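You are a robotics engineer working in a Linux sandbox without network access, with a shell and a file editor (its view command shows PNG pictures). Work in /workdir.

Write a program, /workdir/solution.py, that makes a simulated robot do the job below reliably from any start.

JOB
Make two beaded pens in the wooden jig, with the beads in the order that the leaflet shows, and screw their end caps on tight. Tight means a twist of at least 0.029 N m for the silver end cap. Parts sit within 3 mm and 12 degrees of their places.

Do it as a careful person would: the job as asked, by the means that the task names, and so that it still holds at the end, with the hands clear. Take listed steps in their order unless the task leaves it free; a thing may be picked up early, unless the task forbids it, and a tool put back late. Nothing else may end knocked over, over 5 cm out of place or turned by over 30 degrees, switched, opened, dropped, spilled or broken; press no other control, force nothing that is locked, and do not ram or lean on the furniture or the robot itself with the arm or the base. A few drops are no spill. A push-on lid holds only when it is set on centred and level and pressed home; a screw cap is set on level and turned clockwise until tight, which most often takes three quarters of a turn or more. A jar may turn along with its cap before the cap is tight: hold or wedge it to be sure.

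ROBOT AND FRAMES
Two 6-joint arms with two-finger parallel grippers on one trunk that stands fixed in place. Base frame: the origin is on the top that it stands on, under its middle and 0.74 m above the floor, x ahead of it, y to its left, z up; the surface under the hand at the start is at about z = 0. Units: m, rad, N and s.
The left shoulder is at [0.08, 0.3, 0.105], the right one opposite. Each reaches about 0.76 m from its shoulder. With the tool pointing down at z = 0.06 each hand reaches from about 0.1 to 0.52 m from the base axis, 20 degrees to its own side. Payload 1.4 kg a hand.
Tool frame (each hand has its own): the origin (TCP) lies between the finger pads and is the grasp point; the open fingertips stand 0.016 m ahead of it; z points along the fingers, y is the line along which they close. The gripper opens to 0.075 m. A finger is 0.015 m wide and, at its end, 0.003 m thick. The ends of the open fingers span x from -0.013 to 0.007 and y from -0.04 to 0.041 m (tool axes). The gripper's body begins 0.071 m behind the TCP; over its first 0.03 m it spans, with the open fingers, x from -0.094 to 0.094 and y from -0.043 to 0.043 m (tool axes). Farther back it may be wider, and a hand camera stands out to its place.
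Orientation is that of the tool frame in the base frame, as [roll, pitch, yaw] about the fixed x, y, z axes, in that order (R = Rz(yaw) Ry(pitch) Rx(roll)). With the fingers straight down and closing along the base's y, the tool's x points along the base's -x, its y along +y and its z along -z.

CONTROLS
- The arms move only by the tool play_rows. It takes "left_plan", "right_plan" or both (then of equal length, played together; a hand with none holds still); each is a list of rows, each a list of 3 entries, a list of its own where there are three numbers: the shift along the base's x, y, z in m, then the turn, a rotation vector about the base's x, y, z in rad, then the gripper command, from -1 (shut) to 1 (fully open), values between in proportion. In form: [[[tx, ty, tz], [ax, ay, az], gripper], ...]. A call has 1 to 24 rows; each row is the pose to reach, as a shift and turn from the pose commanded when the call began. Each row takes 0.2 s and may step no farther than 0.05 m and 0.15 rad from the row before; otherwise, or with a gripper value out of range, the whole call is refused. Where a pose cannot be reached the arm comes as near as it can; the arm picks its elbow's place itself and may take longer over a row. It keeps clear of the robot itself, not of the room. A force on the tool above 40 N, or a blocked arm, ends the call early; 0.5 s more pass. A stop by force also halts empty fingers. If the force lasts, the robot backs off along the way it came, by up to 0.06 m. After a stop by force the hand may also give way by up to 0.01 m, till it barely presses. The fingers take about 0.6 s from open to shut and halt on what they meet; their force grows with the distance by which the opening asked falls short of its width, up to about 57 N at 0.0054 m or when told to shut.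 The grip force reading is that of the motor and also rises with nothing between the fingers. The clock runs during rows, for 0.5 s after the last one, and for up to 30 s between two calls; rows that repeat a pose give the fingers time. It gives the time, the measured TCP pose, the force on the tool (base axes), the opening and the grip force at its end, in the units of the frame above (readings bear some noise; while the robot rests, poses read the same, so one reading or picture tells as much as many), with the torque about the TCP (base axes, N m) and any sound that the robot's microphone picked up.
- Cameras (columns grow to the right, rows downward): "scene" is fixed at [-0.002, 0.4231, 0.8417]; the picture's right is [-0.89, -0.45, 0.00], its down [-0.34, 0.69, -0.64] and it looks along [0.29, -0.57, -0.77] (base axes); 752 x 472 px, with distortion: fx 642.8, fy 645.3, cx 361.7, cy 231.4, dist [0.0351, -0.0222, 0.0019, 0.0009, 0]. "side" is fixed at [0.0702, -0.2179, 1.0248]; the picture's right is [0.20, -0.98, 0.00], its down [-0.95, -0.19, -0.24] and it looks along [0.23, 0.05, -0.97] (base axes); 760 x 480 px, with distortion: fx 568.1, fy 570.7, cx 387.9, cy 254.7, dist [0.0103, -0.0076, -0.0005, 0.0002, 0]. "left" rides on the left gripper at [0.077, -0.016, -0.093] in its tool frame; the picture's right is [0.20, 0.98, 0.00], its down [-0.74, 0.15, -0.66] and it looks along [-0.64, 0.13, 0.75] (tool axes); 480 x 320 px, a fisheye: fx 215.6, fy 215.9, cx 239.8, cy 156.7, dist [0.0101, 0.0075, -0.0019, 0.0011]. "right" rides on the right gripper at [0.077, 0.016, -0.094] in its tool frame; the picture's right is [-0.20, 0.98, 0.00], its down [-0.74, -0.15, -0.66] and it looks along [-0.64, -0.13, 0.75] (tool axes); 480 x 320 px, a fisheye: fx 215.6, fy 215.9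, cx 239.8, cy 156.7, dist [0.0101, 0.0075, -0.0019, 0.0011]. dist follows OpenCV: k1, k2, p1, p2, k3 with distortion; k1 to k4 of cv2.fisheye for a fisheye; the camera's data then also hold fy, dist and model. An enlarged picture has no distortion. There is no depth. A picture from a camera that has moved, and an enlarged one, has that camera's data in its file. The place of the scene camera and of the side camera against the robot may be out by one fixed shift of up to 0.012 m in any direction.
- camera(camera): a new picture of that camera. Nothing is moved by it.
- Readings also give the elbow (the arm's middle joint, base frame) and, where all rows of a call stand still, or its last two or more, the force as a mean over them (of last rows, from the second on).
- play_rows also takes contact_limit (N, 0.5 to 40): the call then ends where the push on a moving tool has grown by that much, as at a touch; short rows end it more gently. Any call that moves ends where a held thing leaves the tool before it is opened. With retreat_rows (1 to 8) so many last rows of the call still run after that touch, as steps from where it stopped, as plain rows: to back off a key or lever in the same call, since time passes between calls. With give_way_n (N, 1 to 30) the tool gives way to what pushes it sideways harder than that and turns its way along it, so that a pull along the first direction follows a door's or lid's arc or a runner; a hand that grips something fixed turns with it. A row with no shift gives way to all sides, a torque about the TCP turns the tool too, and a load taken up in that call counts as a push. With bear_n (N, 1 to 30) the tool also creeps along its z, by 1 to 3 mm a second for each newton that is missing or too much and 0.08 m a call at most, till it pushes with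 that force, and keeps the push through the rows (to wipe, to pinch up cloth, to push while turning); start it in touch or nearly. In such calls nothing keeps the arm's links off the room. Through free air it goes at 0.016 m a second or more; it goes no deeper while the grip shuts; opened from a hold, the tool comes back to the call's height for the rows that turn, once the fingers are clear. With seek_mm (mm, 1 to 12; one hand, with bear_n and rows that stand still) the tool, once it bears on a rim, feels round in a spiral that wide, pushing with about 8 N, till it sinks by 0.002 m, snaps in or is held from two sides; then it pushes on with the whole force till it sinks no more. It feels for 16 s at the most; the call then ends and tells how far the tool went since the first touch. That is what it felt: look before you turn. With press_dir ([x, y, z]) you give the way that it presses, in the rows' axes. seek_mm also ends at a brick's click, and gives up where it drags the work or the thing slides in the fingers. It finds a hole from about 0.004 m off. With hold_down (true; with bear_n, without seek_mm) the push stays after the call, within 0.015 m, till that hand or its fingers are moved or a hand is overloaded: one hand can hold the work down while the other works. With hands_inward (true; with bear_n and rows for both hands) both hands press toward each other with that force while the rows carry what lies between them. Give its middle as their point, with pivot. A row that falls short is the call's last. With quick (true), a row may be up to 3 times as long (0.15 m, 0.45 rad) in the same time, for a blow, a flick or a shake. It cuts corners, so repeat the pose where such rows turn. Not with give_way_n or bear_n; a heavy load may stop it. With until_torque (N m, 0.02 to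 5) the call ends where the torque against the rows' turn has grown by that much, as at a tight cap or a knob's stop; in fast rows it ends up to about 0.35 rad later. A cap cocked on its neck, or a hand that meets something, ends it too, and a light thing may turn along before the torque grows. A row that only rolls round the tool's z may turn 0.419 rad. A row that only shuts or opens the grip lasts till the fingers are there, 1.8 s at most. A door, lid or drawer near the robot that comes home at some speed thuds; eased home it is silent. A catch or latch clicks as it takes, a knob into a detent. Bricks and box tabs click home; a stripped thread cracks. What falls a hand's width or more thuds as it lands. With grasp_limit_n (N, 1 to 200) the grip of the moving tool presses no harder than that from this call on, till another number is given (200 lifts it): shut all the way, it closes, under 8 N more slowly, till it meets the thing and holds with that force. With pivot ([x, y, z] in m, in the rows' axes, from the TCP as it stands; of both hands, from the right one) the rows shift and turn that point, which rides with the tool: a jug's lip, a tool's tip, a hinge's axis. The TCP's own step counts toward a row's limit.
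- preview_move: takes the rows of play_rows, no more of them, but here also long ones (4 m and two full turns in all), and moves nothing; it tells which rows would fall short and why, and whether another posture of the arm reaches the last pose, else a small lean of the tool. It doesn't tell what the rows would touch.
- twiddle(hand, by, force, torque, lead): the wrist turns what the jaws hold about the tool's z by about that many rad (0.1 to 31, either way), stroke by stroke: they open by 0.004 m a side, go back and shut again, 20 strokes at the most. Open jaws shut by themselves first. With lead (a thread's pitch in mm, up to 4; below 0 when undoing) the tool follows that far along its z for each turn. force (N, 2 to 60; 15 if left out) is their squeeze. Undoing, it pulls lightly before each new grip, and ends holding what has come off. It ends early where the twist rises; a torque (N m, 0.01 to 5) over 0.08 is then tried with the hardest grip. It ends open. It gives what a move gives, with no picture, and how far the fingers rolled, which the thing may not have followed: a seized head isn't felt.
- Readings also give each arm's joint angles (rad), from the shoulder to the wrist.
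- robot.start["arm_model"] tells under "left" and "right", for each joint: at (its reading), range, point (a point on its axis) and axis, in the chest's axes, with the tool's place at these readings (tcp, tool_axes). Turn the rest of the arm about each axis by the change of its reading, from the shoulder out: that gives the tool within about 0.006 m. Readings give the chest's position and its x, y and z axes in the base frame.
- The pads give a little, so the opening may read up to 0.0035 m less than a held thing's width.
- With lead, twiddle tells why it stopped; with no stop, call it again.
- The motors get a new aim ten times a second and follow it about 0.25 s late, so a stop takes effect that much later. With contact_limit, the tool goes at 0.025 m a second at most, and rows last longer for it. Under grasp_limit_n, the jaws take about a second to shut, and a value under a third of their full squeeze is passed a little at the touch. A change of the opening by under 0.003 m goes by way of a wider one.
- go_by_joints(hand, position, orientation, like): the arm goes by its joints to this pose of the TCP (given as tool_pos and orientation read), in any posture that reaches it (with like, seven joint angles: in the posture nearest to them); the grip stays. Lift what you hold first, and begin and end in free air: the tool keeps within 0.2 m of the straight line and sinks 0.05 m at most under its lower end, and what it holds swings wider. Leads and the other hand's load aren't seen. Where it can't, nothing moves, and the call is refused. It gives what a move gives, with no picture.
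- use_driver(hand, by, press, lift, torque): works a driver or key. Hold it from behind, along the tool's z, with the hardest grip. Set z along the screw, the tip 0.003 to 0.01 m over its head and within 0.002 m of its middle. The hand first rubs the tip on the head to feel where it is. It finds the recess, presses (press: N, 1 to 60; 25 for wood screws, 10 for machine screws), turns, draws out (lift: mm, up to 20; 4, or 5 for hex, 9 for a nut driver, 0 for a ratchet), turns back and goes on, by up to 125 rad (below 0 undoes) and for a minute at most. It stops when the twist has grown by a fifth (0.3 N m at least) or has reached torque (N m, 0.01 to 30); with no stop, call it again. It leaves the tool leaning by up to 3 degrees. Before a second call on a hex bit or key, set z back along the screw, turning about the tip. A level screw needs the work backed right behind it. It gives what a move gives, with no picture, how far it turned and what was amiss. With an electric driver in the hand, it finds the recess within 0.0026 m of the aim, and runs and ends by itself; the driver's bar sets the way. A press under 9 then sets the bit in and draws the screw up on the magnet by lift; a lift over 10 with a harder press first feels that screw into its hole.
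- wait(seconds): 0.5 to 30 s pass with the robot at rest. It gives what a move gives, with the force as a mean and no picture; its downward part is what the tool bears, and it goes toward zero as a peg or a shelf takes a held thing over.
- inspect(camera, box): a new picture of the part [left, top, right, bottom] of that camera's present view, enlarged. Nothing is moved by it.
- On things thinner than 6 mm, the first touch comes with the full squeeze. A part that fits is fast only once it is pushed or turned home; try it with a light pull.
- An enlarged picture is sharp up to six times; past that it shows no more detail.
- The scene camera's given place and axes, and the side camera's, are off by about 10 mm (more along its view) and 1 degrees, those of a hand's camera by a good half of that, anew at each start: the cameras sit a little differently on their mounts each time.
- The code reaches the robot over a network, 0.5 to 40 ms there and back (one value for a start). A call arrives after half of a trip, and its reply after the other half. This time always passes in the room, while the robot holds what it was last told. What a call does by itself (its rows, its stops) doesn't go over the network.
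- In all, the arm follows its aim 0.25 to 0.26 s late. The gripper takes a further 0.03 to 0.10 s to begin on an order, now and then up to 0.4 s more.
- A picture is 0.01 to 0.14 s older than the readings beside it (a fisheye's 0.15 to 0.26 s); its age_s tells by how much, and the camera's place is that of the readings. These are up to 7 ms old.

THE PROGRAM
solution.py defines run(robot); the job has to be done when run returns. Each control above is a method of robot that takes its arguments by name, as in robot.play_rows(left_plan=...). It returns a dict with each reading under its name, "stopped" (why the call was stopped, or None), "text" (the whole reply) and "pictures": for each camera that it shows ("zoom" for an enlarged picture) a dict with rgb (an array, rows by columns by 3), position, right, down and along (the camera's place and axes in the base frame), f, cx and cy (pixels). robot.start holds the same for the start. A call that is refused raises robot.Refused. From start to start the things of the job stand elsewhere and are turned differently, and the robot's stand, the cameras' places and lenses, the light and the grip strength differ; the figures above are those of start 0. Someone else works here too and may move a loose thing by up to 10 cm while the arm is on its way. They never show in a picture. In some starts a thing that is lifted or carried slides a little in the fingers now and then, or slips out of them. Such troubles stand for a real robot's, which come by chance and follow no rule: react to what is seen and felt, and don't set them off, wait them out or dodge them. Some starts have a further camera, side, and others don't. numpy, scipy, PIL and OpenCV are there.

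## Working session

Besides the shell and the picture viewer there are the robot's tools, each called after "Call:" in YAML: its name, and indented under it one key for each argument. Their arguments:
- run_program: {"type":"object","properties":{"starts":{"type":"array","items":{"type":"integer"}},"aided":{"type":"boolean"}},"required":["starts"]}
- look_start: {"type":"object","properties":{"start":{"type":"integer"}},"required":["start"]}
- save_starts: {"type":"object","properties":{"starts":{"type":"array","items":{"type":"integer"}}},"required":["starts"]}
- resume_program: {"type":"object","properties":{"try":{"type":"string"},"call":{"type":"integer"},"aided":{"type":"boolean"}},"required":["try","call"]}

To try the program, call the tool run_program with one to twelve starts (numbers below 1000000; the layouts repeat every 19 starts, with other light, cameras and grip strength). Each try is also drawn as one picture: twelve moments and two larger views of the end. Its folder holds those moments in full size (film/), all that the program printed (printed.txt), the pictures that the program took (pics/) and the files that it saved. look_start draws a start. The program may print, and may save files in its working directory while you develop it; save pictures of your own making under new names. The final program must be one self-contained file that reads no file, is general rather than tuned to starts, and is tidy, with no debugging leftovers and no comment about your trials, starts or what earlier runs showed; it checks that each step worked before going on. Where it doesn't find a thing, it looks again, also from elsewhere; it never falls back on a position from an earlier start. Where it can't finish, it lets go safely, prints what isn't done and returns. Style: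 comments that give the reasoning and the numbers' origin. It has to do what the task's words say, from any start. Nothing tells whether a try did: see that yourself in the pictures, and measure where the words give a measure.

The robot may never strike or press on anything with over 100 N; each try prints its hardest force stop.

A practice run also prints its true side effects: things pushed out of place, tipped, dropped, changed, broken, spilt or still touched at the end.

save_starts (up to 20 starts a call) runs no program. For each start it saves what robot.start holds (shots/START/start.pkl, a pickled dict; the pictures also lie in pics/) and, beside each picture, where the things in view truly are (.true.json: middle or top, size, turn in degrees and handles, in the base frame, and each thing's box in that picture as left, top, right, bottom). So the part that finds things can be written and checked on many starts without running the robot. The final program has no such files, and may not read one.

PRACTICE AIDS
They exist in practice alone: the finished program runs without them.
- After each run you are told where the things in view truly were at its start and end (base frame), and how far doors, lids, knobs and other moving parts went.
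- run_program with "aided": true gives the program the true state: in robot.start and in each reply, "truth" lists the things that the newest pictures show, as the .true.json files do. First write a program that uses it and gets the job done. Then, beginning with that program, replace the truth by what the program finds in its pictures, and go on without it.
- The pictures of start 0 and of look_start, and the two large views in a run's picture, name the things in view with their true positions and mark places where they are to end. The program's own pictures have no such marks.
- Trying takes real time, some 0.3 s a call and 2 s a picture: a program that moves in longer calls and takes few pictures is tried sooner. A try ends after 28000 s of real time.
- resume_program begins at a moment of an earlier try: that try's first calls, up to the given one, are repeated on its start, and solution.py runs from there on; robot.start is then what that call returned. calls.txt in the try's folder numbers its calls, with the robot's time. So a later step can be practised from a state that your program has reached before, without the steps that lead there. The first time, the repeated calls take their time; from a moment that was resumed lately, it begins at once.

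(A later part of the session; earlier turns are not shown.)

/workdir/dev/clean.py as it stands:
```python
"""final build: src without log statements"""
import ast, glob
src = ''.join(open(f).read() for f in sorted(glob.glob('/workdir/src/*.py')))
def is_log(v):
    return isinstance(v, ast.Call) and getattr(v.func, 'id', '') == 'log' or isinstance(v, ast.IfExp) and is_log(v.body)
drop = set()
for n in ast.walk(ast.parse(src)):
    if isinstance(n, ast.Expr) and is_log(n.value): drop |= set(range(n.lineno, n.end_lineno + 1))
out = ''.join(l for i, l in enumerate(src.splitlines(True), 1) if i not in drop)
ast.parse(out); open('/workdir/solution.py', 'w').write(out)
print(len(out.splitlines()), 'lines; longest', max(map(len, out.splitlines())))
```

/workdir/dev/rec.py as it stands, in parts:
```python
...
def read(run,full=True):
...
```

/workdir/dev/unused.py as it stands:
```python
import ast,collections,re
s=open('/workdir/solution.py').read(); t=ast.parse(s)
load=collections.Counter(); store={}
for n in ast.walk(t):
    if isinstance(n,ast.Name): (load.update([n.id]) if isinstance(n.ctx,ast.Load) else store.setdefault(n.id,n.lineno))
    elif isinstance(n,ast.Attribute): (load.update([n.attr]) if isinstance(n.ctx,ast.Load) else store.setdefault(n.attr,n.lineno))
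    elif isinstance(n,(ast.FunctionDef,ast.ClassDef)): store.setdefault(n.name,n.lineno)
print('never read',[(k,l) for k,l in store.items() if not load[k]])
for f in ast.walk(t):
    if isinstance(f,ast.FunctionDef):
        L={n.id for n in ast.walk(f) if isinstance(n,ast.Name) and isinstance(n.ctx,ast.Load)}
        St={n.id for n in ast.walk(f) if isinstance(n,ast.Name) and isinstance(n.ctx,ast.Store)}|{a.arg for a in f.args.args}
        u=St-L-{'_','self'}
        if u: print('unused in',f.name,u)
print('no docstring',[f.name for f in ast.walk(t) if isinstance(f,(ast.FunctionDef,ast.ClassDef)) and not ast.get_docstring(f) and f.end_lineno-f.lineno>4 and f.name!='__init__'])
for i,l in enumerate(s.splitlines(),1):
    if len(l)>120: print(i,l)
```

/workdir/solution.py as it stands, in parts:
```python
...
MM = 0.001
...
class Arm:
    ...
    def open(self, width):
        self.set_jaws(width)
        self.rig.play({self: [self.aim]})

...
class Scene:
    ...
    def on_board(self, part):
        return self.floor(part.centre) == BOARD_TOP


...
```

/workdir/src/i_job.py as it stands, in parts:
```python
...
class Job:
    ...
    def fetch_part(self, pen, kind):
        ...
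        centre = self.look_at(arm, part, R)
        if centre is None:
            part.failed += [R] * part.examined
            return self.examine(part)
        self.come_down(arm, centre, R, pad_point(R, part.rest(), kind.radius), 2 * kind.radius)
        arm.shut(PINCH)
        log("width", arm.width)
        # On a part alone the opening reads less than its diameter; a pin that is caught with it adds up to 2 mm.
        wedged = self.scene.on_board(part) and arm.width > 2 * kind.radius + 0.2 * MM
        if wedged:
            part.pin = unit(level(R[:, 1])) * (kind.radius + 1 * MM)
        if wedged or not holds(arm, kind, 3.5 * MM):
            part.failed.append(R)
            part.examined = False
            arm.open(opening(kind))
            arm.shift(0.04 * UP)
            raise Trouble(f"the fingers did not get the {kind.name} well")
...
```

```bash
cd /workdir; python3 tmp/w.py 05 06 07 | head -120
```

```text
purple upright 93 [-18.   -1.4  -1.   -0.7  -0.4  -0.2   0.1]
daisy upright 82 [-1.7 -1.5 -0.9 -0.3 -0.2  0.   0.1]
daisy lying 2 [-1.1 -1.1 -1.1 -1.  -1.  -1.  -1. ]
yellow upright 80 [-1.3 -1.2 -1.1 -0.8 -0.5 -0.2 -0.1]
pink upright 97 [-1.6 -1.3 -1.  -0.7 -0.5 -0.2 -0.1]
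pink lying 2 [-1.3 -1.3 -1.3 -1.2 -1.2 -1.1 -1.1]
end upright 91 [-1.5 -1.3 -1.1 -0.9 -0.8 -0.5 -0.4]
end lying 10 [-12.6  -7.7  -1.5  -1.2  -1.   -0.9  -0.9]
050_start190 344/319s yellow [ 275.  -296.5   17.1] yaw 0.70 tilt 0.45 down z 1.3 w -0.6 
050_start190 443/408s end [324.   70.   16.5] yaw 0.87 tilt 0.55 down z 4.0 w -0.6 
050_start191 223/211s daisy [274.  290.   18.9] yaw 0.52 tilt 0.55 down z 1.6 w -1.7 
050_start194 541/520s end [324.  156.   16.5] yaw 0.87 tilt 0.55 down z 3.2 w -0.7 
050_start197 329/326s yellow [ 279.7 -120.5   17.1] yaw -0.87 tilt 0.55 down z 0.8 w -0.6 
053_start192 216/202s daisy [306.   84.    8.9] yaw -0.70 tilt 0.55 down z 1.7 w 0.1 
053_start192 319/285s yellow [331.1 189.3  17.1] yaw -0.52 tilt 0.55 down z 1.2 w -1.0 
053_start199 181/184s purple [330.7 186.5  17.4] yaw 1.22 tilt 0.55 down z 1.1 w -0.5 
053_start203 220/205s daisy [314.  328.   18.9] yaw 0.00 tilt 0.55 down z 1.4 w -1.5 
055_start204 268/266s daisy [202.   90.    8.9] yaw 1.22 tilt 0.55 down z 0.8 w 0.1 
055_start204 344/332s yellow [357.3  53.7  17.1] yaw -0.70 tilt 0.55 down z 1.0 w -1.0 
055_start206 330/296s yellow [338.6 290.8  17.1] yaw 0.00 tilt 0.55 down z 1.0 w -1.0 
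055_start208 180/179s purple [311.5 299.8  17.4] yaw 0.00 tilt 0.55 down z 1.2 w -1.6 
055_start208 213/208s daisy [350.  278.   18.9] yaw 0.00 tilt 0.55 down z 0.9 w -1.2 
059_start190 330/311s yellow [ 275.  -293.8   17.1] yaw 0.70 tilt 0.55 down z 1.3 w -0.6 
059_start190 437/412s end [324.   72.   16.5] yaw 1.05 tilt 0.55 down z 6.0 w -1.0 
059_start191 206/207s daisy [274.  290.   18.9] yaw 0.35 tilt 0.55 down z 1.1 w -1.6 
059_start191 309/298s daisy [314.  240.   18.9] yaw -0.70 tilt 0.55 down z 1.1 w -1.3 
059_start192 431/398s yellow [331.2 190.5  17.1] yaw -0.52 tilt 0.55 down z 1.0 w -0.7 
060_start209 335/325s yellow [ 274.6 -294.8   17.1] yaw 0.52 tilt 0.45 down z 0.9 w -0.5 
060_start209 455/428s end [324.   70.   16.5] yaw 0.87 tilt 0.55 down z 3.1 w -0.8 
060_start210 211/207s daisy [274.  290.   18.9] yaw 0.35 tilt 0.55 down z 1.5 w -1.6 
060_start211 332/316s yellow [331.  189.7  17.1] yaw -0.52 tilt 0.55 down z 1.1 w -0.7 
060_start212 246/254s daisy [ 350.  -240.    18.9] yaw 0.17 tilt 0.55 down z 0.5 w -1.2 
060_start212 495/473s end [ 386.  -258.    16.5] yaw 0.17 tilt 0.55 down z 5.7 w -1.6 
061_start216 363/374s yellow [ 279.2 -121.8   17.1] yaw -0.87 tilt 0.55 down z 0.8 w -0.6 
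061_start217 182/197s purple [234.8 195.5   7.4] yaw -1.22 tilt 0.55 down z 1.2 w 0.1 
061_start218 182/202s purple [331.2 187.4  17.4] yaw 1.40 tilt 0.55 down z 1.1 w -1.6 
061_start218 260/276s daisy [304.  -24.    8.9] yaw 0.52 tilt 0.55 down z 1.1 w 0.1 
064_start222 224/218s daisy [314.  328.   18.9] yaw 0.00 tilt 0.55 down z 0.9 w -1.0 
064_start223 353/357s yellow [356.4  53.8  17.1] yaw -0.70 tilt 0.55 down z 1.0 w -0.8 
064_start225 233/218s daisy [ 328.  -340.     8.9] yaw -0.17 tilt 0.55 down z 1.8 w 0.1 
064_start225 336/307s yellow [338.1 292.1  17.1] yaw -0.35 tilt 0.55 down z 1.0 w -0.6 
064_start227 177/168s purple [311.8 300.2  17.4] yaw 0.00 tilt 0.55 down z 1.2 w -1.1 
064_start227 211/200s daisy [352.  280.   18.9] yaw -0.35 tilt 0.55 down z 1.4 w -0.3 
065_start229 225/223s daisy [274.  290.   18.9] yaw 0.35 tilt 0.55 down z 1.1 w -0.9 
065_start242 347/347s yellow [356.9  54.8  17.1] yaw 0.70 tilt 0.55 down z 1.4 w -1.2 
065_start244 434/394s yellow [337.5 292.   17.1] yaw 1.05 tilt 0.55 down z 1.7 w -0.2 
065_start246 179/173s purple [311.1 295.5  17.4] yaw 0.00 tilt 0.55 down z 0.9 w -1.2 
065_start246 235/216s daisy [350.  278.   18.9] yaw 0.00 tilt 0.55 down z 0.9 w -1.0 
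069_start212 502/479s end [ 386.  -258.    16.5] yaw -0.70 tilt 0.55 down z 0.6 w -1.0 
070_start212 495/0s end [ 386.  -258.    16.5] yaw 0.35 tilt 0.55 down z 0.7 w 0.3 
070_start212 507/489s end [ 386.  -258.    16.5] yaw -0.70 tilt 0.55 down z 0.6 w -1.1 
```

```bash
cd /workdir; python3 - <<'E'
import re
p='src/i_job.py'; s=open(p).read()
a="wedged = self.scene.on_board(part) and arm.width > 2 * kind.radius + 0.2 * MM"
assert s.count(a)==1
s=s.replace(a,"wedged = self.scene.on_board(part) and arm.width > 2 * kind.radius")
open(p,'w').write(s)
E
python3 dev/clean.py; python3 dev/unused.py; wc -l solution.py; awk 'length>120' solution.py | wc -l; grep -n -i -E "\blog\(|open\(['\"]|pickle|traceback|start [0-9]|trial|debug" solution.py; cp solution.py tmp/solution_clean3.py; sed -n 1,80p solution.py
```

```text
2492 lines; longest 120
never read [('__init__', 88), ('_', 800)]
no docstring ['misses']
2492 solution.py
0
203:        """log(red / green), log(blue / green) and log(green) of each pixel."""
204:        r, g, b = cv2.split(np.log(cv2.GaussianBlur(self.rgb.astype(np.float32), (0, 0), 0.7) + 4))
548:# Colours are log(red / green) and log(blue / green) less those of the table, which cancels a camera's cast.
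"""Make two beaded pens in the jig: blanks, purple, daisy, yellow and pink beads, end caps.

The arms read several degrees wrong and their joints stick, so the program first calibrates them against the
beads that lie on the table, and maps the table from the same pictures. Then it fits every part under the eyes
of both hand cameras: one hand carries the part, the other watches from the side. Each step checks its result;
after a failure the next step is chosen anew from what is known, if need be after another look over the table.

Lengths are in metres and angles in radians; MM turns millimetres into metres.
A "share" is how much of a thing's outline was found in a picture: about 0.8 for a thing in plain view, and
under 0.3 by chance. A "cost" ranks postures: about 1 for a mild drawback, and 30 or more for a collision.
"""
import copy
import itertools
from collections import Counter, namedtuple
from functools import cached_property

import cv2
import numpy as np
from scipy import ndimage
from scipy.sparse.csgraph import shortest_path
from scipy.spatial import cKDTree
from scipy.spatial.transform import Rotation

MM = 0.001
EX, EY, UP = np.eye(3)


class Trouble(Exception):
    """A step did not work out; it is tried again, in another way if there is one."""


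class Lost(Trouble):
    """Something is not where it was thought to be; the table has to be looked over again."""


# ---------------------------------------------------------------- geometry

def norm(v):
    return np.linalg.norm(v, axis=-1)


def unit(v):
    return np.asarray(v, float) / (norm(v)[..., None] + 1e-12)


def turn(vector):
    return Rotation.from_rotvec(vector).as_matrix()


def turn_of(matrix):
    return Rotation.from_matrix(matrix).as_rotvec()


def heading(yaw):
    return np.array([np.cos(yaw), np.sin(yaw), 0.0])


def bearing(v):
    return np.arctan2(v[..., 1], v[..., 0])


def wrap(angle):
    return (angle + np.pi) % (2 * np.pi) - np.pi


def level(v):
    return np.asarray(v) * [1.0, 1.0, 0.0]


def attitude(yaw, tilt, bank=0.0):
    """Tool axes with the fingers leaning by tilt from straight down toward the heading yaw, and sideways by bank."""
    return turn(UP * yaw) @ turn(-EY * tilt) @ np.diag([-1.0, 1.0, -1.0]) @ turn(EX * bank)


def frame_about(axis, toward=EX):
    """Axes whose z is the given one and whose x lies as near to `toward` as it can."""
    z = unit(axis)
    y = np.cross(z, toward)
    y = unit(y if norm(y) > 0.1 else np.cross(z, np.roll(toward, 1)))
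    return np.column_stack([np.cross(y, z), y, z])
```

Call:
run_program:
  starts: [323,324,325,326,327,330,332,336,337,339,340,341]
  aided: false

```text
start 323: the program ran to its end; ended at 1047 s after 851 calls; force stops 0; side effects: none; picture: runs/071_start323/film.png
truly, at the start (base frame, m): pen blank middle [0.417, 0.09, 0.082], turned -85.0 degrees; purple round bead middle [0.346, 0.235, 0.008], turned 160.0 degrees; black daisy bead middle [0.25, -0.042, 0.009], turned -87.0 degrees; yellow drum bead middle [0.248, -0.083, 0.007], turned 98.0 degrees; pink round bead middle [0.093, 0.008, 0.007], turned 30.0 degrees; pen blank middle [0.421, 0.018, 0.082], turned -85.0 degrees; purple round bead middle [0.211, -0.092, 0.008], turned 100.0 degrees; black daisy bead middle [0.376, -0.259, 0.009], turned -11.0 degrees; yellow drum bead middle [0.272, -0.29, 0.017], turned 130.0 degrees; pink round bead middle [0.331, -0.459, 0.007], turned 139.0 degrees; silver end cap middle [0.322, 0.072, 0.017], turned -45.0 degrees; silver end cap middle [0.425, -0.064, 0.007], turned 18.0 degrees; bearing cover middle [0.365, 0.3, 0.005], turned -87.0 degrees; bearing cover middle [0.365, 0.36, 0.005], turned -93.0 degrees; catch tray middle [0.48, 0.325, 0.009], turned -90.0 degrees; crank handle middle [0.237, 0.321, 0.009], turned -90.0 degrees
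truly, at the end (base frame, m): pen blank middle [0.325, -0.13, 0.082], turned -154.0 degrees; purple round bead middle [0.324, -0.13, 0.1], turned 77.0 degrees; black daisy bead middle [0.325, -0.05, 0.117], turned -63.0 degrees; yellow drum bead middle [0.324, -0.13, 0.133], turned 72.0 degrees; pink round bead middle [0.325, -0.05, 0.146], turned 71.0 degrees; pen blank middle [0.325, -0.05, 0.082], turned -95.0 degrees; purple round bead middle [0.325, -0.05, 0.1], turned 108.0 degrees; black daisy bead middle [0.324, -0.13, 0.117], turned 15.0 degrees; yellow drum bead middle [0.325, -0.05, 0.133], turned 120.0 degrees; pink round bead middle [0.324, -0.13, 0.146], turned -156.0 degrees; silver end cap middle [0.325, -0.13, 0.159], turned -111.0 degrees; silver end cap middle [0.325, -0.05, 0.159], turned -157.0 degrees; crank handle middle [0.237, 0.321, 0.009], turned -90.0 degrees; bead board middle [0.216, -0.304, 0.008], turned -112.0 degrees; bearing cover middle [0.365, 0.3, 0.005], turned -87.0 degrees; bearing cover middle [0.365, 0.36, 0.005], turned -93.0 degrees
Trouble: a pin of the board stands beside the yellow bead
Trouble: a pin of the board stands beside the end cap
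Both pens are made.

start 324: the program ran to its end; ended at 1078 s after 885 calls; force stops 0; side effects: none; picture: runs/071_start324/film.png
truly, at the start (base frame, m): pen blank middle [0.489, 0.254, 0.082], turned -104.0 degrees; purple round bead middle [0.434, 0.353, 0.008], turned -97.0 degrees; black daisy bead middle [0.271, 0.288, 0.019], turned -85.0 degrees; yellow drum bead middle [0.468, 0.317, 0.007], turned -9.0 degrees; pink round bead middle [0.615, 0.237, 0.007], turned -132.0 degrees; pen blank middle [0.469, 0.185, 0.082], turned -104.0 degrees; purple round bead middle [0.244, -0.198, 0.008], turned -17.0 degrees; black daisy bead middle [0.178, 0.019, 0.009], turned 120.0 degrees; yellow drum bead middle [0.3, 0.112, 0.007], turned -168.0 degrees; pink round bead middle [0.447, 0.119, 0.007], turned -149.0 degrees; silver end cap middle [0.34, 0.36, 0.007], turned 69.0 degrees; silver end cap middle [0.245, 0.052, 0.007], turned 180.0 degrees; pen blank rack middle [0.479, 0.22, 0.02], turned -104.0 degrees; bead board middle [0.257, 0.273, 0.008], turned -77.0 degrees; bearing cover middle [0.415, 0.45, 0.005], turned -87.0 degrees; bead board middle [0.355, -0.14, 0.008], turned -90.0 degrees
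truly, at the end (base frame, m): pen blank middle [0.375, 0.02, 0.082], turned -155.0 degrees; purple round bead middle [0.375, 0.1, 0.1], turned -145.0 degrees; black daisy bead middle [0.375, 0.02, 0.117], turned -167.0 degrees; yellow drum bead middle [0.375, 0.1, 0.133], turned -7.0 degrees; pink round bead middle [0.375, 0.1, 0.146], turned 151.0 degrees; pen blank middle [0.375, 0.1, 0.082], turned -96.0 degrees; purple round bead middle [0.375, 0.02, 0.1], turned 36.0 degrees; black daisy bead middle [0.375, 0.1, 0.117], turned 143.0 degrees; yellow drum bead middle [0.375, 0.02, 0.133], turned 152.0 degrees; pink round bead middle [0.375, 0.02, 0.146], turned -119.0 degrees; silver end cap middle [0.375, 0.02, 0.159], turned -57.0 degrees; silver end cap middle [0.375, 0.1, 0.159], turned 108.0 degrees; bead board middle [0.258, 0.276, 0.008], turned -76.0 degrees; crank handle middle [0.287, 0.471, 0.009], turned -90.0 degrees; bead board middle [0.355, -0.14, 0.008], turned -90.0 degrees; bearing cover middle [0.415, 0.45, 0.005], turned -87.0 degrees
Trouble: a pin of the board stands beside the daisy bead
Trouble: the pink bead is not where it was seen
Both pens are made.

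start 325: the program ran to its end; ended at 1172 s after 982 calls; force stops 0; side effects: none; picture: runs/071_start325/film.png
truly, at the start (base frame, m): pen blank middle [0.483, 0.256, 0.082], turned -70.0 degrees; purple round bead middle [0.616, 0.264, 0.008], turned -115.0 degrees; black daisy bead middle [0.491, 0.081, 0.009], turned 81.0 degrees; yellow drum bead middle [0.326, 0.191, 0.017], turned -151.0 degrees; pink round bead middle [0.443, 0.109, 0.007], turned -141.0 degrees; pen blank middle [0.506, 0.188, 0.082], turned -70.0 degrees; purple round bead middle [0.183, -0.159, 0.008], turned -56.0 degrees; black daisy bead middle [0.303, 0.084, 0.009], turned 143.0 degrees; yellow drum bead middle [0.386, -0.292, 0.007], turned 84.0 degrees; pink round bead middle [0.211, -0.235, 0.007], turned -69.0 degrees; silver end cap middle [0.479, -0.071, 0.007], turned 84.0 degrees; silver end cap middle [0.448, -0.108, 0.007], turned -5.0 degrees; bearing cover middle [0.415, 0.4, 0.005], turned -87.0 degrees; pen blank rack middle [0.494, 0.222, 0.02], turned -70.0 degrees; bead board middle [0.315, 0.21, 0.008], turned -73.0 degrees; bead board middle [0.412, -0.183, 0.008], turned -96.0 degrees
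truly, at the end (base frame, m): pen blank middle [0.375, 0.05, 0.082], turned -155.0 degrees; purple round bead middle [0.375, -0.03, 0.1], turned -141.0 degrees; black daisy bead middle [0.375, 0.05, 0.117], turned 68.0 degrees; yellow drum bead middle [0.375, 0.05, 0.133], turned 163.0 degrees; pink round bead middle [0.375, -0.03, 0.146], turned -141.0 degrees; pen blank middle [0.375, -0.03, 0.082], turned 145.0 degrees; purple round bead middle [0.375, 0.05, 0.1], turned -27.0 degrees; black daisy bead middle [0.375, -0.03, 0.117], turned 126.0 degrees; yellow drum bead middle [0.375, -0.03, 0.133], turned 114.0 degrees; pink round bead middle [0.375, 0.051, 0.146], turned 5.0 degrees; silver end cap middle [0.375, 0.05, 0.159], turned 12.0 degrees; silver end cap middle [0.375, -0.03, 0.159], turned 125.0 degrees; crank handle middle [0.287, 0.421, 0.009], turned -90.0 degrees; bead board middle [0.315, 0.21, 0.008], turned -73.0 degrees; bearing cover middle [0.415, 0.4, 0.005], turned -87.0 degrees; bead board middle [0.412, -0.183, 0.008], turned -96.0 degrees
Trouble: the load has slipped out of the fingers
Both pens are made.

start 326: the program ran to its end; ended at 1032 s after 804 calls; force stops 0; side effects: none; picture: runs/071_start326/film.png
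truly, at the start (base frame, m): pen blank middle [0.518, 0.24, 0.082], turned -100.0 degrees; purple round bead middle [0.227, 0.063, 0.008], turned 23.0 degrees; black daisy bead middle [0.499, 0.109, 0.009], turned 173.0 degrees; yellow drum bead middle [0.232, -0.028, 0.007], turned 120.0 degrees; pink round bead middle [0.279, 0.051, 0.007], turned -20.0 degrees; pen blank middle [0.503, 0.17, 0.082], turned -100.0 degrees; purple round bead middle [0.246, -0.316, 0.008], turned -118.0 degrees; black daisy bead middle [0.35, -0.234, 0.019], turned -152.0 degrees; yellow drum bead middle [0.227, -0.202, 0.007], turned 8.0 degrees; pink round bead middle [0.517, 0.015, 0.007], turned -46.0 degrees; silver end cap middle [0.368, 0.271, 0.007], turned 124.0 degrees; silver end cap middle [0.386, -0.253, 0.017], turned -104.0 degrees; bearing cover middle [0.415, 0.35, 0.005], turned -87.0 degrees; bead board middle [0.358, -0.266, 0.008], turned -90.0 degrees; bearing cover middle [0.415, 0.41, 0.005], turned -93.0 degrees; pen blank rack middle [0.51, 0.205, 0.02], turned -100.0 degrees
truly, at the end (base frame, m): pen blank middle [0.375, 0.0, 0.082], turned 149.0 degrees; purple round bead middle [0.375, -0.08, 0.1], turned -23.0 degrees; black daisy bead middle [0.374, -0.001, 0.117], turned 68.0 degrees; yellow drum bead middle [0.375, -0.001, 0.133], turned 108.0 degrees; pink round bead middle [0.374, -0.001, 0.146], turned -32.0 degrees; pen blank middle [0.375, -0.08, 0.082], turned 146.0 degrees; purple round bead middle [0.375, -0.001, 0.1], turned -30.0 degrees; black daisy bead middle [0.375, -0.08, 0.117], turned -138.0 degrees; yellow drum bead middle [0.375, -0.08, 0.133], turned -47.0 degrees; pink round bead middle [0.375, -0.08, 0.146], turned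 -83.0 degrees; silver end cap middle [0.374, -0.001, 0.159], turned -17.0 degrees; silver end cap middle [0.375, -0.08, 0.159], turned 169.0 degrees; crank handle middle [0.287, 0.371, 0.009], turned -90.0 degrees; bead board middle [0.358, -0.266, 0.008], turned -90.0 degrees; bead board middle [0.355, 0.16, 0.008], turned -90.0 degrees; bearing cover middle [0.415, 0.35, 0.005], turned -87.0 degrees
Trouble: a pin of the board stands beside the end cap
Both pens are made.

start 327: the program ran to its end; ended at 1124 s after 962 calls; force stops 0; side effects: none; picture: runs/071_start327/film.png
truly, at the start (base frame, m): pen blank middle [0.492, 0.153, 0.082], turned -73.0 degrees; purple round bead middle [0.406, -0.131, 0.008], turned -66.0 degrees; black daisy bead middle [0.229, 0.13, 0.009], turned 150.0 degrees; yellow drum bead middle [0.245, -0.185, 0.007], turned 121.0 degrees; pink round bead middle [0.219, 0.065, 0.007], turned -33.0 degrees; pen blank middle [0.51, 0.083, 0.082], turned -73.0 degrees; purple round bead middle [0.256, -0.082, 0.008], turned -67.0 degrees; black daisy bead middle [0.458, -0.159, 0.009], turned 133.0 degrees; yellow drum bead middle [0.379, -0.044, 0.007], turned 169.0 degrees; pink round bead middle [0.427, -0.088, 0.007], turned -12.0 degrees; silver end cap middle [0.322, 0.159, 0.017], turned -82.0 degrees; silver end cap middle [0.412, -0.215, 0.007], turned 118.0 degrees; bearing cover middle [0.365, 0.3, 0.005], turned -87.0 degrees; bearing cover middle [0.365, 0.36, 0.005], turned -93.0 degrees; catch tray middle [0.48, 0.325, 0.009], turned -90.0 degrees; bead board middle [0.305, -0.29, 0.008], turned -90.0 degrees
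truly, at the end (base frame, m): pen blank middle [0.324, -0.129, 0.082], turned -151.0 degrees; purple round bead middle [0.324, -0.129, 0.1], turned -148.0 degrees; black daisy bead middle [0.324, -0.129, 0.117], turned 109.0 degrees; yellow drum bead middle [0.324, -0.129, 0.133], turned 79.0 degrees; pink round bead middle [0.325, -0.051, 0.146], turned -54.0 degrees; pen blank middle [0.325, -0.05, 0.082], turned -29.0 degrees; purple round bead middle [0.325, -0.051, 0.1], turned -57.0 degrees; black daisy bead middle [0.325, -0.051, 0.117], turned 155.0 degrees; yellow drum bead middle [0.325, -0.051, 0.133], turned -132.0 degrees; pink round bead middle [0.323, -0.129, 0.146], turned -57.0 degrees; silver end cap middle [0.325, -0.05, 0.159], turned -177.0 degrees; silver end cap middle [0.323, -0.128, 0.159], turned 58.0 degrees; crank handle middle [0.237, 0.321, 0.009], turned -90.0 degrees; bead board middle [0.305, -0.29, 0.008], turned -90.0 degrees; bearing cover middle [0.365, 0.3, 0.005], turned -87.0 degrees; bearing cover middle [0.365, 0.36, 0.005], turned -93.0 degrees
Trouble: the load has slipped out of the fingers
Both pens are made.

start 330: the program ran to its end; ended at 1143 s after 934 calls; force stops 0; side effects: none; picture: runs/071_start330/film.png
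truly, at the start (base frame, m): pen blank middle [0.513, 0.19, 0.082], turned -97.0 degrees; purple round bead middle [0.684, 0.076, 0.008], turned 151.0 degrees; black daisy bead middle [0.456, -0.062, 0.009], turned -132.0 degrees; yellow drum bead middle [0.306, 0.272, 0.007], turned -145.0 degrees; pink round bead middle [0.44, 0.173, 0.007], turned -115.0 degrees; pen blank middle [0.501, 0.119, 0.082], turned -97.0 degrees; purple round bead middle [0.264, -0.245, 0.008], turned -8.0 degrees; black daisy bead middle [0.412, -0.245, 0.009], turned 28.0 degrees; yellow drum bead middle [0.277, -0.122, 0.017], turned 33.0 degrees; pink round bead middle [0.227, -0.044, 0.008], turned 93.0 degrees; silver end cap middle [0.197, 0.043, 0.007], turned 153.0 degrees; silver end cap middle [0.419, -0.201, 0.007], turned 141.0 degrees; bearing cover middle [0.415, 0.35, 0.005], turned -87.0 degrees; bearing cover middle [0.415, 0.41, 0.005], turned -93.0 degrees; crank handle middle [0.287, 0.371, 0.009], turned -90.0 degrees; bead board middle [0.355, 0.16, 0.008], turned -90.0 degrees
truly, at the end (base frame, m): pen blank middle [0.375, -0.08, 0.082], turned -155.0 degrees; purple round bead middle [0.375, 0.0, 0.1], turned 104.0 degrees; black daisy bead middle [0.375, 0.0, 0.117], turned 172.0 degrees; yellow drum bead middle [0.375, -0.08, 0.133], turned 158.0 degrees; pink round bead middle [0.375, 0.0, 0.146], turned -153.0 degrees; pen blank middle [0.375, 0.0, 0.082], turned -154.0 degrees; purple round bead middle [0.375, -0.08, 0.1], turned 44.0 degrees; black daisy bead middle [0.375, -0.081, 0.117], turned 54.0 degrees; yellow drum bead middle [0.375, 0.0, 0.133], turned 27.0 degrees; pink round bead middle [0.375, -0.08, 0.146], turned 80.0 degrees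; silver end cap middle [0.375, 0.0, 0.159], turned 73.0 degrees; silver end cap middle [0.375, -0.08, 0.159], turned 99.0 degrees; crank handle middle [0.287, 0.371, 0.009], turned -90.0 degrees; bead board middle [0.255, -0.129, 0.008], turned -91.0 degrees; bead board middle [0.355, 0.16, 0.008], turned -90.0 degrees; bearing cover middle [0.415, 0.35, 0.005], turned -87.0 degrees
Both pens are made.

start 332: the program ran to its end; ended at 1035 s after 832 calls; force stops 0; side effects: none; picture: runs/071_start332/film.png
truly, at the start (base frame, m): pen blank middle [0.483, 0.183, 0.082], turned -100.0 degrees; purple round bead middle [0.327, 0.182, 0.018], turned -121.0 degrees; black daisy bead middle [0.421, 0.249, 0.009], turned -125.0 degrees; yellow drum bead middle [0.218, -0.041, 0.007], turned -8.0 degrees; pink round bead middle [0.639, 0.141, 0.007], turned -133.0 degrees; pen blank middle [0.468, 0.113, 0.082], turned -100.0 degrees; purple round bead middle [0.513, -0.172, 0.008], turned 1.0 degrees; black daisy bead middle [0.302, -0.026, 0.009], turned 164.0 degrees; yellow drum bead middle [0.243, -0.171, 0.007], turned -108.0 degrees; pink round bead middle [0.473, -0.083, 0.007], turned -171.0 degrees; silver end cap middle [0.391, 0.291, 0.007], turned 94.0 degrees; silver end cap middle [0.45, -0.233, 0.007], turned 99.0 degrees; bearing cover middle [0.415, 0.35, 0.005], turned -87.0 degrees; bead board middle [0.355, -0.24, 0.008], turned -90.0 degrees; bearing cover middle [0.415, 0.41, 0.005], turned -93.0 degrees; crank handle middle [0.287, 0.371, 0.009], turned -90.0 degrees
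truly, at the end (base frame, m): pen blank middle [0.375, -0.08, 0.082], turned -90.0 degrees; purple round bead middle [0.374, 0.0, 0.1], turned -147.0 degrees; black daisy bead middle [0.375, -0.08, 0.117], turned -150.0 degrees; yellow drum bead middle [0.375, -0.08, 0.133], turned -39.0 degrees; pink round bead middle [0.375, 0.001, 0.146], turned 153.0 degrees; pen blank middle [0.375, 0.0, 0.082], turned -35.0 degrees; purple round bead middle [0.375, -0.08, 0.1], turned 21.0 degrees; black daisy bead middle [0.375, 0.001, 0.117], turned 177.0 degrees; yellow drum bead middle [0.375, 0.001, 0.133], turned -80.0 degrees; pink round bead middle [0.375, -0.08, 0.146], turned 147.0 degrees; silver end cap middle [0.375, -0.08, 0.159], turned -65.0 degrees; silver end cap middle [0.375, 0.0, 0.159], turned 71.0 degrees; crank handle middle [0.287, 0.371, 0.009], turned -90.0 degrees; bead board middle [0.288, 0.18, 0.008], turned -99.0 degrees; bead board middle [0.355, -0.24, 0.008], turned -90.0 degrees; bearing cover middle [0.415, 0.35, 0.005], turned -87.0 degrees
Both pens are made.

start 336: the program ran to its end; ended at 1119 s after 946 calls; force stops 0; side effects: none; picture: runs/071_start336/film.png
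truly, at the start (base frame, m): pen blank middle [0.471, 0.302, 0.082], turned -113.0 degrees; purple round bead middle [0.167, 0.367, 0.008], turned 45.0 degrees; black daisy bead middle [0.307, 0.326, 0.019], turned -162.0 degrees; yellow drum bead middle [0.235, 0.18, 0.007], turned 14.0 degrees; pink round bead middle [0.289, 0.2, 0.007], turned -110.0 degrees; pen blank middle [0.441, 0.237, 0.082], turned -113.0 degrees; purple round bead middle [0.357, -0.203, 0.008], turned -74.0 degrees; black daisy bead middle [0.398, -0.14, 0.009], turned -13.0 degrees; yellow drum bead middle [0.1, 0.026, 0.007], turned -82.0 degrees; pink round bead middle [0.367, -0.031, 0.007], turned -88.0 degrees; silver end cap middle [0.359, 0.371, 0.006], turned -87.0 degrees; silver end cap middle [0.396, 0.056, 0.007], turned -153.0 degrees; pen blank rack middle [0.456, 0.27, 0.02], turned -113.0 degrees; bead board middle [0.273, 0.306, 0.008], turned -90.0 degrees; bearing cover middle [0.315, 0.45, 0.005], turned -87.0 degrees; catch tray middle [0.43, 0.475, 0.009], turned -90.0 degrees
truly, at the end (base frame, m): pen blank middle [0.275, 0.1, 0.082], turned -156.0 degrees; purple round bead middle [0.275, 0.099, 0.1], turned -96.0 degrees; black daisy bead middle [0.275, 0.02, 0.117], turned 120.0 degrees; yellow drum bead middle [0.275, 0.02, 0.133], turned 24.0 degrees; pink round bead middle [0.275, 0.099, 0.146], turned -136.0 degrees; pen blank middle [0.275, 0.02, 0.082], turned 144.0 degrees; purple round bead middle [0.275, 0.02, 0.1], turned -32.0 degrees; black daisy bead middle [0.275, 0.1, 0.117], turned 21.0 degrees; yellow drum bead middle [0.275, 0.099, 0.133], turned -27.0 degrees; pink round bead middle [0.275, 0.02, 0.146], turned -114.0 degrees;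 silver end cap middle [0.275, 0.02, 0.159], turned -34.0 degrees; silver end cap middle [0.275, 0.1, 0.159], turned 145.0 degrees; bead board middle [0.273, 0.306, 0.008], turned -90.0 degrees; bead board middle [0.255, -0.14, 0.008], turned -90.0 degrees; crank handle middle [0.187, 0.471, 0.009], turned -90.0 degrees; bearing cover middle [0.315, 0.45, 0.005], turned -87.0 degrees
Trouble: the purple bead is not where it was seen
Both pens are made.

start 337: the program ran to its end; ended at 1188 s after 951 calls; force stops 0; side effects: none; picture: runs/071_start337/film.png
truly, at the start (base frame, m): pen blank middle [0.494, 0.061, 0.082], turned -91.0 degrees; purple round bead middle [0.68, -0.014, 0.008], turned -6.0 degrees; black daisy bead middle [0.203, 0.09, 0.009], turned 160.0 degrees; yellow drum bead middle [0.354, 0.058, 0.017], turned 152.0 degrees; pink round bead middle [0.272, 0.071, 0.007], turned 15.0 degrees; pen blank middle [0.489, -0.01, 0.082], turned -91.0 degrees; purple round bead middle [0.257, -0.397, 0.008], turned 179.0 degrees; black daisy bead middle [0.209, -0.328, 0.009], turned 114.0 degrees; yellow drum bead middle [0.298, -0.135, 0.007], turned 2.0 degrees; pink round bead middle [0.251, -0.073, 0.007], turned -136.0 degrees; silver end cap middle [0.406, 0.149, 0.007], turned 59.0 degrees; silver end cap middle [0.234, -0.243, 0.007], turned 45.0 degrees; bearing cover middle [0.415, 0.31, 0.005], turned -93.0 degrees; bearing cover middle [0.415, 0.25, 0.005], turned -87.0 degrees; bead board middle [0.355, -0.34, 0.008], turned -90.0 degrees; crank handle middle [0.287, 0.271, 0.009], turned -90.0 degrees
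truly, at the end (base frame, m): pen blank middle [0.375, -0.18, 0.082], turned -95.0 degrees; purple round bead middle [0.374, -0.1, 0.1], turned -24.0 degrees; black daisy bead middle [0.374, -0.1, 0.117], turned 135.0 degrees; yellow drum bead middle [0.374, -0.1, 0.133], turned 165.0 degrees; pink round bead middle [0.375, -0.18, 0.146], turned -23.0 degrees; pen blank middle [0.375, -0.1, 0.082], turned -155.0 degrees; purple round bead middle [0.375, -0.18, 0.1], turned -94.0 degrees; black daisy bead middle [0.375, -0.18, 0.117], turned -164.0 degrees; yellow drum bead middle [0.375, -0.18, 0.133], turned -14.0 degrees; pink round bead middle [0.374, -0.1, 0.146], turned -144.0 degrees; silver end cap middle [0.375, -0.1, 0.159], turned -11.0 degrees; silver end cap middle [0.375, -0.18, 0.159], turned 26.0 degrees; crank handle middle [0.287, 0.271, 0.009], turned -90.0 degrees; thumb nut middle [0.275, 0.44, 0.008], turned 90.0 degrees; bead board middle [0.355, -0.34, 0.008], turned -90.0 degrees; bearing cover middle [0.415, 0.31, 0.005], turned -93.0 degrees
Trouble: the load has slipped out of the fingers
Trouble: a pin of the board stands beside the yellow bead
Both pens are made.

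start 339: the program ran to its end; ended at 1086 s after 920 calls; force stops 0; side effects: none; picture: runs/071_start339/film.png
truly, at the start (base frame, m): pen blank middle [0.491, 0.255, 0.082], turned -93.0 degrees; purple round bead middle [0.27, 0.153, 0.008], turned -172.0 degrees; black daisy bead middle [0.442, 0.108, 0.009], turned 71.0 degrees; yellow drum bead middle [0.336, 0.29, 0.017], turned -118.0 degrees; pink round bead middle [0.62, 0.19, 0.007], turned 45.0 degrees; pen blank middle [0.484, 0.183, 0.082], turned -93.0 degrees; purple round bead middle [0.433, -0.182, 0.008], turned -79.0 degrees; black daisy bead middle [0.327, -0.335, 0.009], turned 128.0 degrees; yellow drum bead middle [0.266, -0.143, 0.007], turned 107.0 degrees; pink round bead middle [0.426, 0.008, 0.007], turned 114.0 degrees; silver end cap middle [0.297, 0.012, 0.007], turned -147.0 degrees; silver end cap middle [0.439, -0.074, 0.007], turned -91.0 degrees; bead board middle [0.373, 0.242, 0.008], turned -98.0 degrees; pen blank rack middle [0.487, 0.219, 0.02], turned -93.0 degrees; bearing cover middle [0.415, 0.4, 0.005], turned -87.0 degrees; bead board middle [0.355, -0.19, 0.008], turned -90.0 degrees
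truly, at the end (base frame, m): pen blank middle [0.375, 0.05, 0.082], turned -86.0 degrees; purple round bead middle [0.375, 0.05, 0.1], turned 168.0 degrees; black daisy bead middle [0.376, 0.05, 0.117], turned 117.0 degrees; yellow drum bead middle [0.375, 0.05, 0.133], turned -136.0 degrees; pink round bead middle [0.374, -0.03, 0.146], turned -35.0 degrees; pen blank middle [0.375, -0.03, 0.082], turned 145.0 degrees; purple round bead middle [0.375, -0.03, 0.1], turned -50.0 degrees; black daisy bead middle [0.374, -0.03, 0.117], turned 179.0 degrees; yellow drum bead middle [0.374, -0.03, 0.133], turned 92.0 degrees; pink round bead middle [0.376, 0.05, 0.146], turned 46.0 degrees; silver end cap middle [0.375, 0.05, 0.159], turned 124.0 degrees; silver end cap middle [0.375, -0.03, 0.159], turned 129.0 degrees; crank handle middle [0.287, 0.421, 0.009], turned -90.0 degrees; bead board middle [0.373, 0.242, 0.008], turned -99.0 degrees; bead board middle [0.355, -0.19, 0.008], turned -90.0 degrees; bearing cover middle [0.415, 0.4, 0.005], turned -87.0 degrees
Trouble: the yellow bead is not where it was seen
Both pens are made.

start 340: the program ran to its end; ended at 1102 s after 918 calls; force stops 0; side effects: none; picture: runs/071_start340/film.png
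truly, at the start (base frame, m): pen blank middle [0.511, 0.198, 0.082], turned -63.0 degrees; purple round bead middle [0.443, 0.288, 0.008], turned 39.0 degrees; black daisy bead middle [0.394, 0.283, 0.009], turned 127.0 degrees; yellow drum bead middle [0.319, 0.026, 0.007], turned -147.0 degrees; pink round bead middle [0.246, 0.001, 0.007], turned -2.0 degrees; pen blank middle [0.542, 0.132, 0.082], turned -63.0 degrees; purple round bead middle [0.465, -0.236, 0.008], turned -160.0 degrees; black daisy bead middle [0.255, -0.297, 0.009], turned 124.0 degrees; yellow drum bead middle [0.232, -0.181, 0.007], turned 174.0 degrees; pink round bead middle [0.222, -0.046, 0.007], turned 81.0 degrees; silver end cap middle [0.187, 0.036, 0.007], turned -107.0 degrees; silver end cap middle [0.159, -0.134, 0.007], turned 68.0 degrees; bearing cover middle [0.415, 0.35, 0.005], turned -87.0 degrees; bead board middle [0.355, -0.24, 0.008], turned -90.0 degrees; bearing cover middle [0.415, 0.41, 0.005], turned -93.0 degrees; crank handle middle [0.287, 0.371, 0.009], turned -90.0 degrees
truly, at the end (base frame, m): pen blank middle [0.375, -0.08, 0.082], turned -84.0 degrees; purple round bead middle [0.375, 0.0, 0.1], turned -48.0 degrees; black daisy bead middle [0.375, 0.001, 0.117], turned 40.0 degrees; yellow drum bead middle [0.375, -0.08, 0.133], turned -163.0 degrees; pink round bead middle [0.374, 0.0, 0.146], turned 11.0 degrees; pen blank middle [0.375, 0.0, 0.082], turned -95.0 degrees; purple round bead middle [0.375, -0.08, 0.1], turned -124.0 degrees; black daisy bead middle [0.375, -0.08, 0.117], turned -163.0 degrees; yellow drum bead middle [0.374, 0.0, 0.133], turned 147.0 degrees; pink round bead middle [0.375, -0.08, 0.146], turned 62.0 degrees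; silver end cap middle [0.375, -0.08, 0.159], turned 169.0 degrees; silver end cap middle [0.375, 0.0, 0.159], turned 54.0 degrees; crank handle middle [0.287, 0.371, 0.009], turned -90.0 degrees; bead board middle [0.355, -0.24, 0.008], turned -90.0 degrees; bead board middle [0.355, 0.16, 0.008], turned -90.0 degrees; bearing cover middle [0.415, 0.35, 0.005], turned -87.0 degrees
Trouble: the end cap is not where it was seen
Both pens are made.

start 341: the program ran to its end; ended at 1017 s after 824 calls; force stops 0; side effects: none; picture: runs/071_start341/film.png
truly, at the start (base frame, m): pen blank middle [0.491, 0.286, 0.082], turned -106.0 degrees; purple round bead middle [0.308, 0.292, 0.018], turned -20.0 degrees; black daisy bead middle [0.348, 0.277, 0.019], turned -61.0 degrees; yellow drum bead middle [0.614, 0.168, 0.007], turned 52.0 degrees; pink round bead middle [0.289, 0.139, 0.007], turned 127.0 degrees; pen blank middle [0.469, 0.217, 0.082], turned -106.0 degrees; purple round bead middle [0.339, -0.249, 0.008], turned 106.0 degrees; black daisy bead middle [0.448, 0.029, 0.009], turned 119.0 degrees; yellow drum bead middle [0.405, -0.254, 0.007], turned 131.0 degrees; pink round bead middle [0.187, -0.076, 0.007], turned 147.0 degrees; silver end cap middle [0.538, 0.132, 0.007], turned 115.0 degrees; silver end cap middle [0.201, 0.098, 0.007], turned -54.0 degrees; bead board middle [0.338, 0.297, 0.008], turned -108.0 degrees; pen blank rack middle [0.48, 0.252, 0.02], turned -106.0 degrees; bearing cover middle [0.415, 0.45, 0.005], turned -87.0 degrees; bead board middle [0.355, -0.14, 0.008], turned -90.0 degrees
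truly, at the end (base frame, m): pen blank middle [0.375, 0.1, 0.082], turned -94.0 degrees; purple round bead middle [0.375, 0.1, 0.1], turned -53.0 degrees; black daisy bead middle [0.375, 0.02, 0.117], turned -85.0 degrees; yellow drum bead middle [0.374, 0.1, 0.133], turned 6.0 degrees; pink round bead middle [0.375, 0.02, 0.146], turned 107.0 degrees; pen blank middle [0.375, 0.02, 0.082], turned 146.0 degrees; purple round bead middle [0.375, 0.02, 0.101], turned 140.0 degrees; black daisy bead middle [0.375, 0.1, 0.117], turned 171.0 degrees; yellow drum bead middle [0.375, 0.02, 0.133], turned -175.0 degrees; pink round bead middle [0.375, 0.1, 0.146], turned -179.0 degrees; silver end cap middle [0.375, 0.1, 0.159], turned 7.0 degrees; silver end cap middle [0.375, 0.02, 0.159], turned 130.0 degrees; bead board middle [0.338, 0.296, 0.008], turned -108.0 degrees; crank handle middle [0.287, 0.471, 0.009], turned -90.0 degrees; bead board middle [0.355, -0.14, 0.008], turned -90.0 degrees; bearing cover middle [0.415, 0.45, 0.005], turned -87.0 degrees
Trouble: a pin of the board stands beside the daisy bead
Both pens are made.
```

```bash
cd /workdir; cat dev/fl.py; python3 dev/fl.py 4 480 '071_*'; ls runs/071_start323; ls runs/071_start323/film; cmp solution.py tmp/solution_clean3.py
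```

```text
"""first film frame blended with the last, for runs: things that moved show double. fl.py cols width GLOB..."""
import sys,glob,cv2,numpy as np
cols,W=int(sys.argv[1]),int(sys.argv[2]); ims=[]
for g in sys.argv[3:]:
  for d in sorted(glob.glob('/workdir/runs/'+g)):
    fs=sorted(glob.glob(d+'/film/*.png'))
    if len(fs)<3: continue
    a,b=cv2.imread(fs[0]).astype(np.float32),cv2.imread(fs[-1]).astype(np.float32)
    im=(255*((a+b)/510)**0.8).astype(np.uint8)
    im=cv2.resize(im,(W,W*im.shape[0]//im.shape[1]),interpolation=cv2.INTER_AREA)
    cv2.putText(im,d.split('/')[-1],(3,14),0,0.5,(0,255,255),1); ims.append(im)
ims+=[ims[0]*0]*(-len(ims)%cols); cv2.imwrite('/workdir/tmp/m.png',np.vstack([np.hstack(ims[i:i+cols]) for i in range(0,len(ims),cols)]))
calls.txt
film
film.png
pics
printed.txt
solution.py
00_0s.png
01_34s.png
02_83s.png
03_133s.png
04_188s.png
05_261s.png
06_360s.png
07_492s.png
08_648s.png
09_806s.png
10_941s.png
11_1047s.png
```

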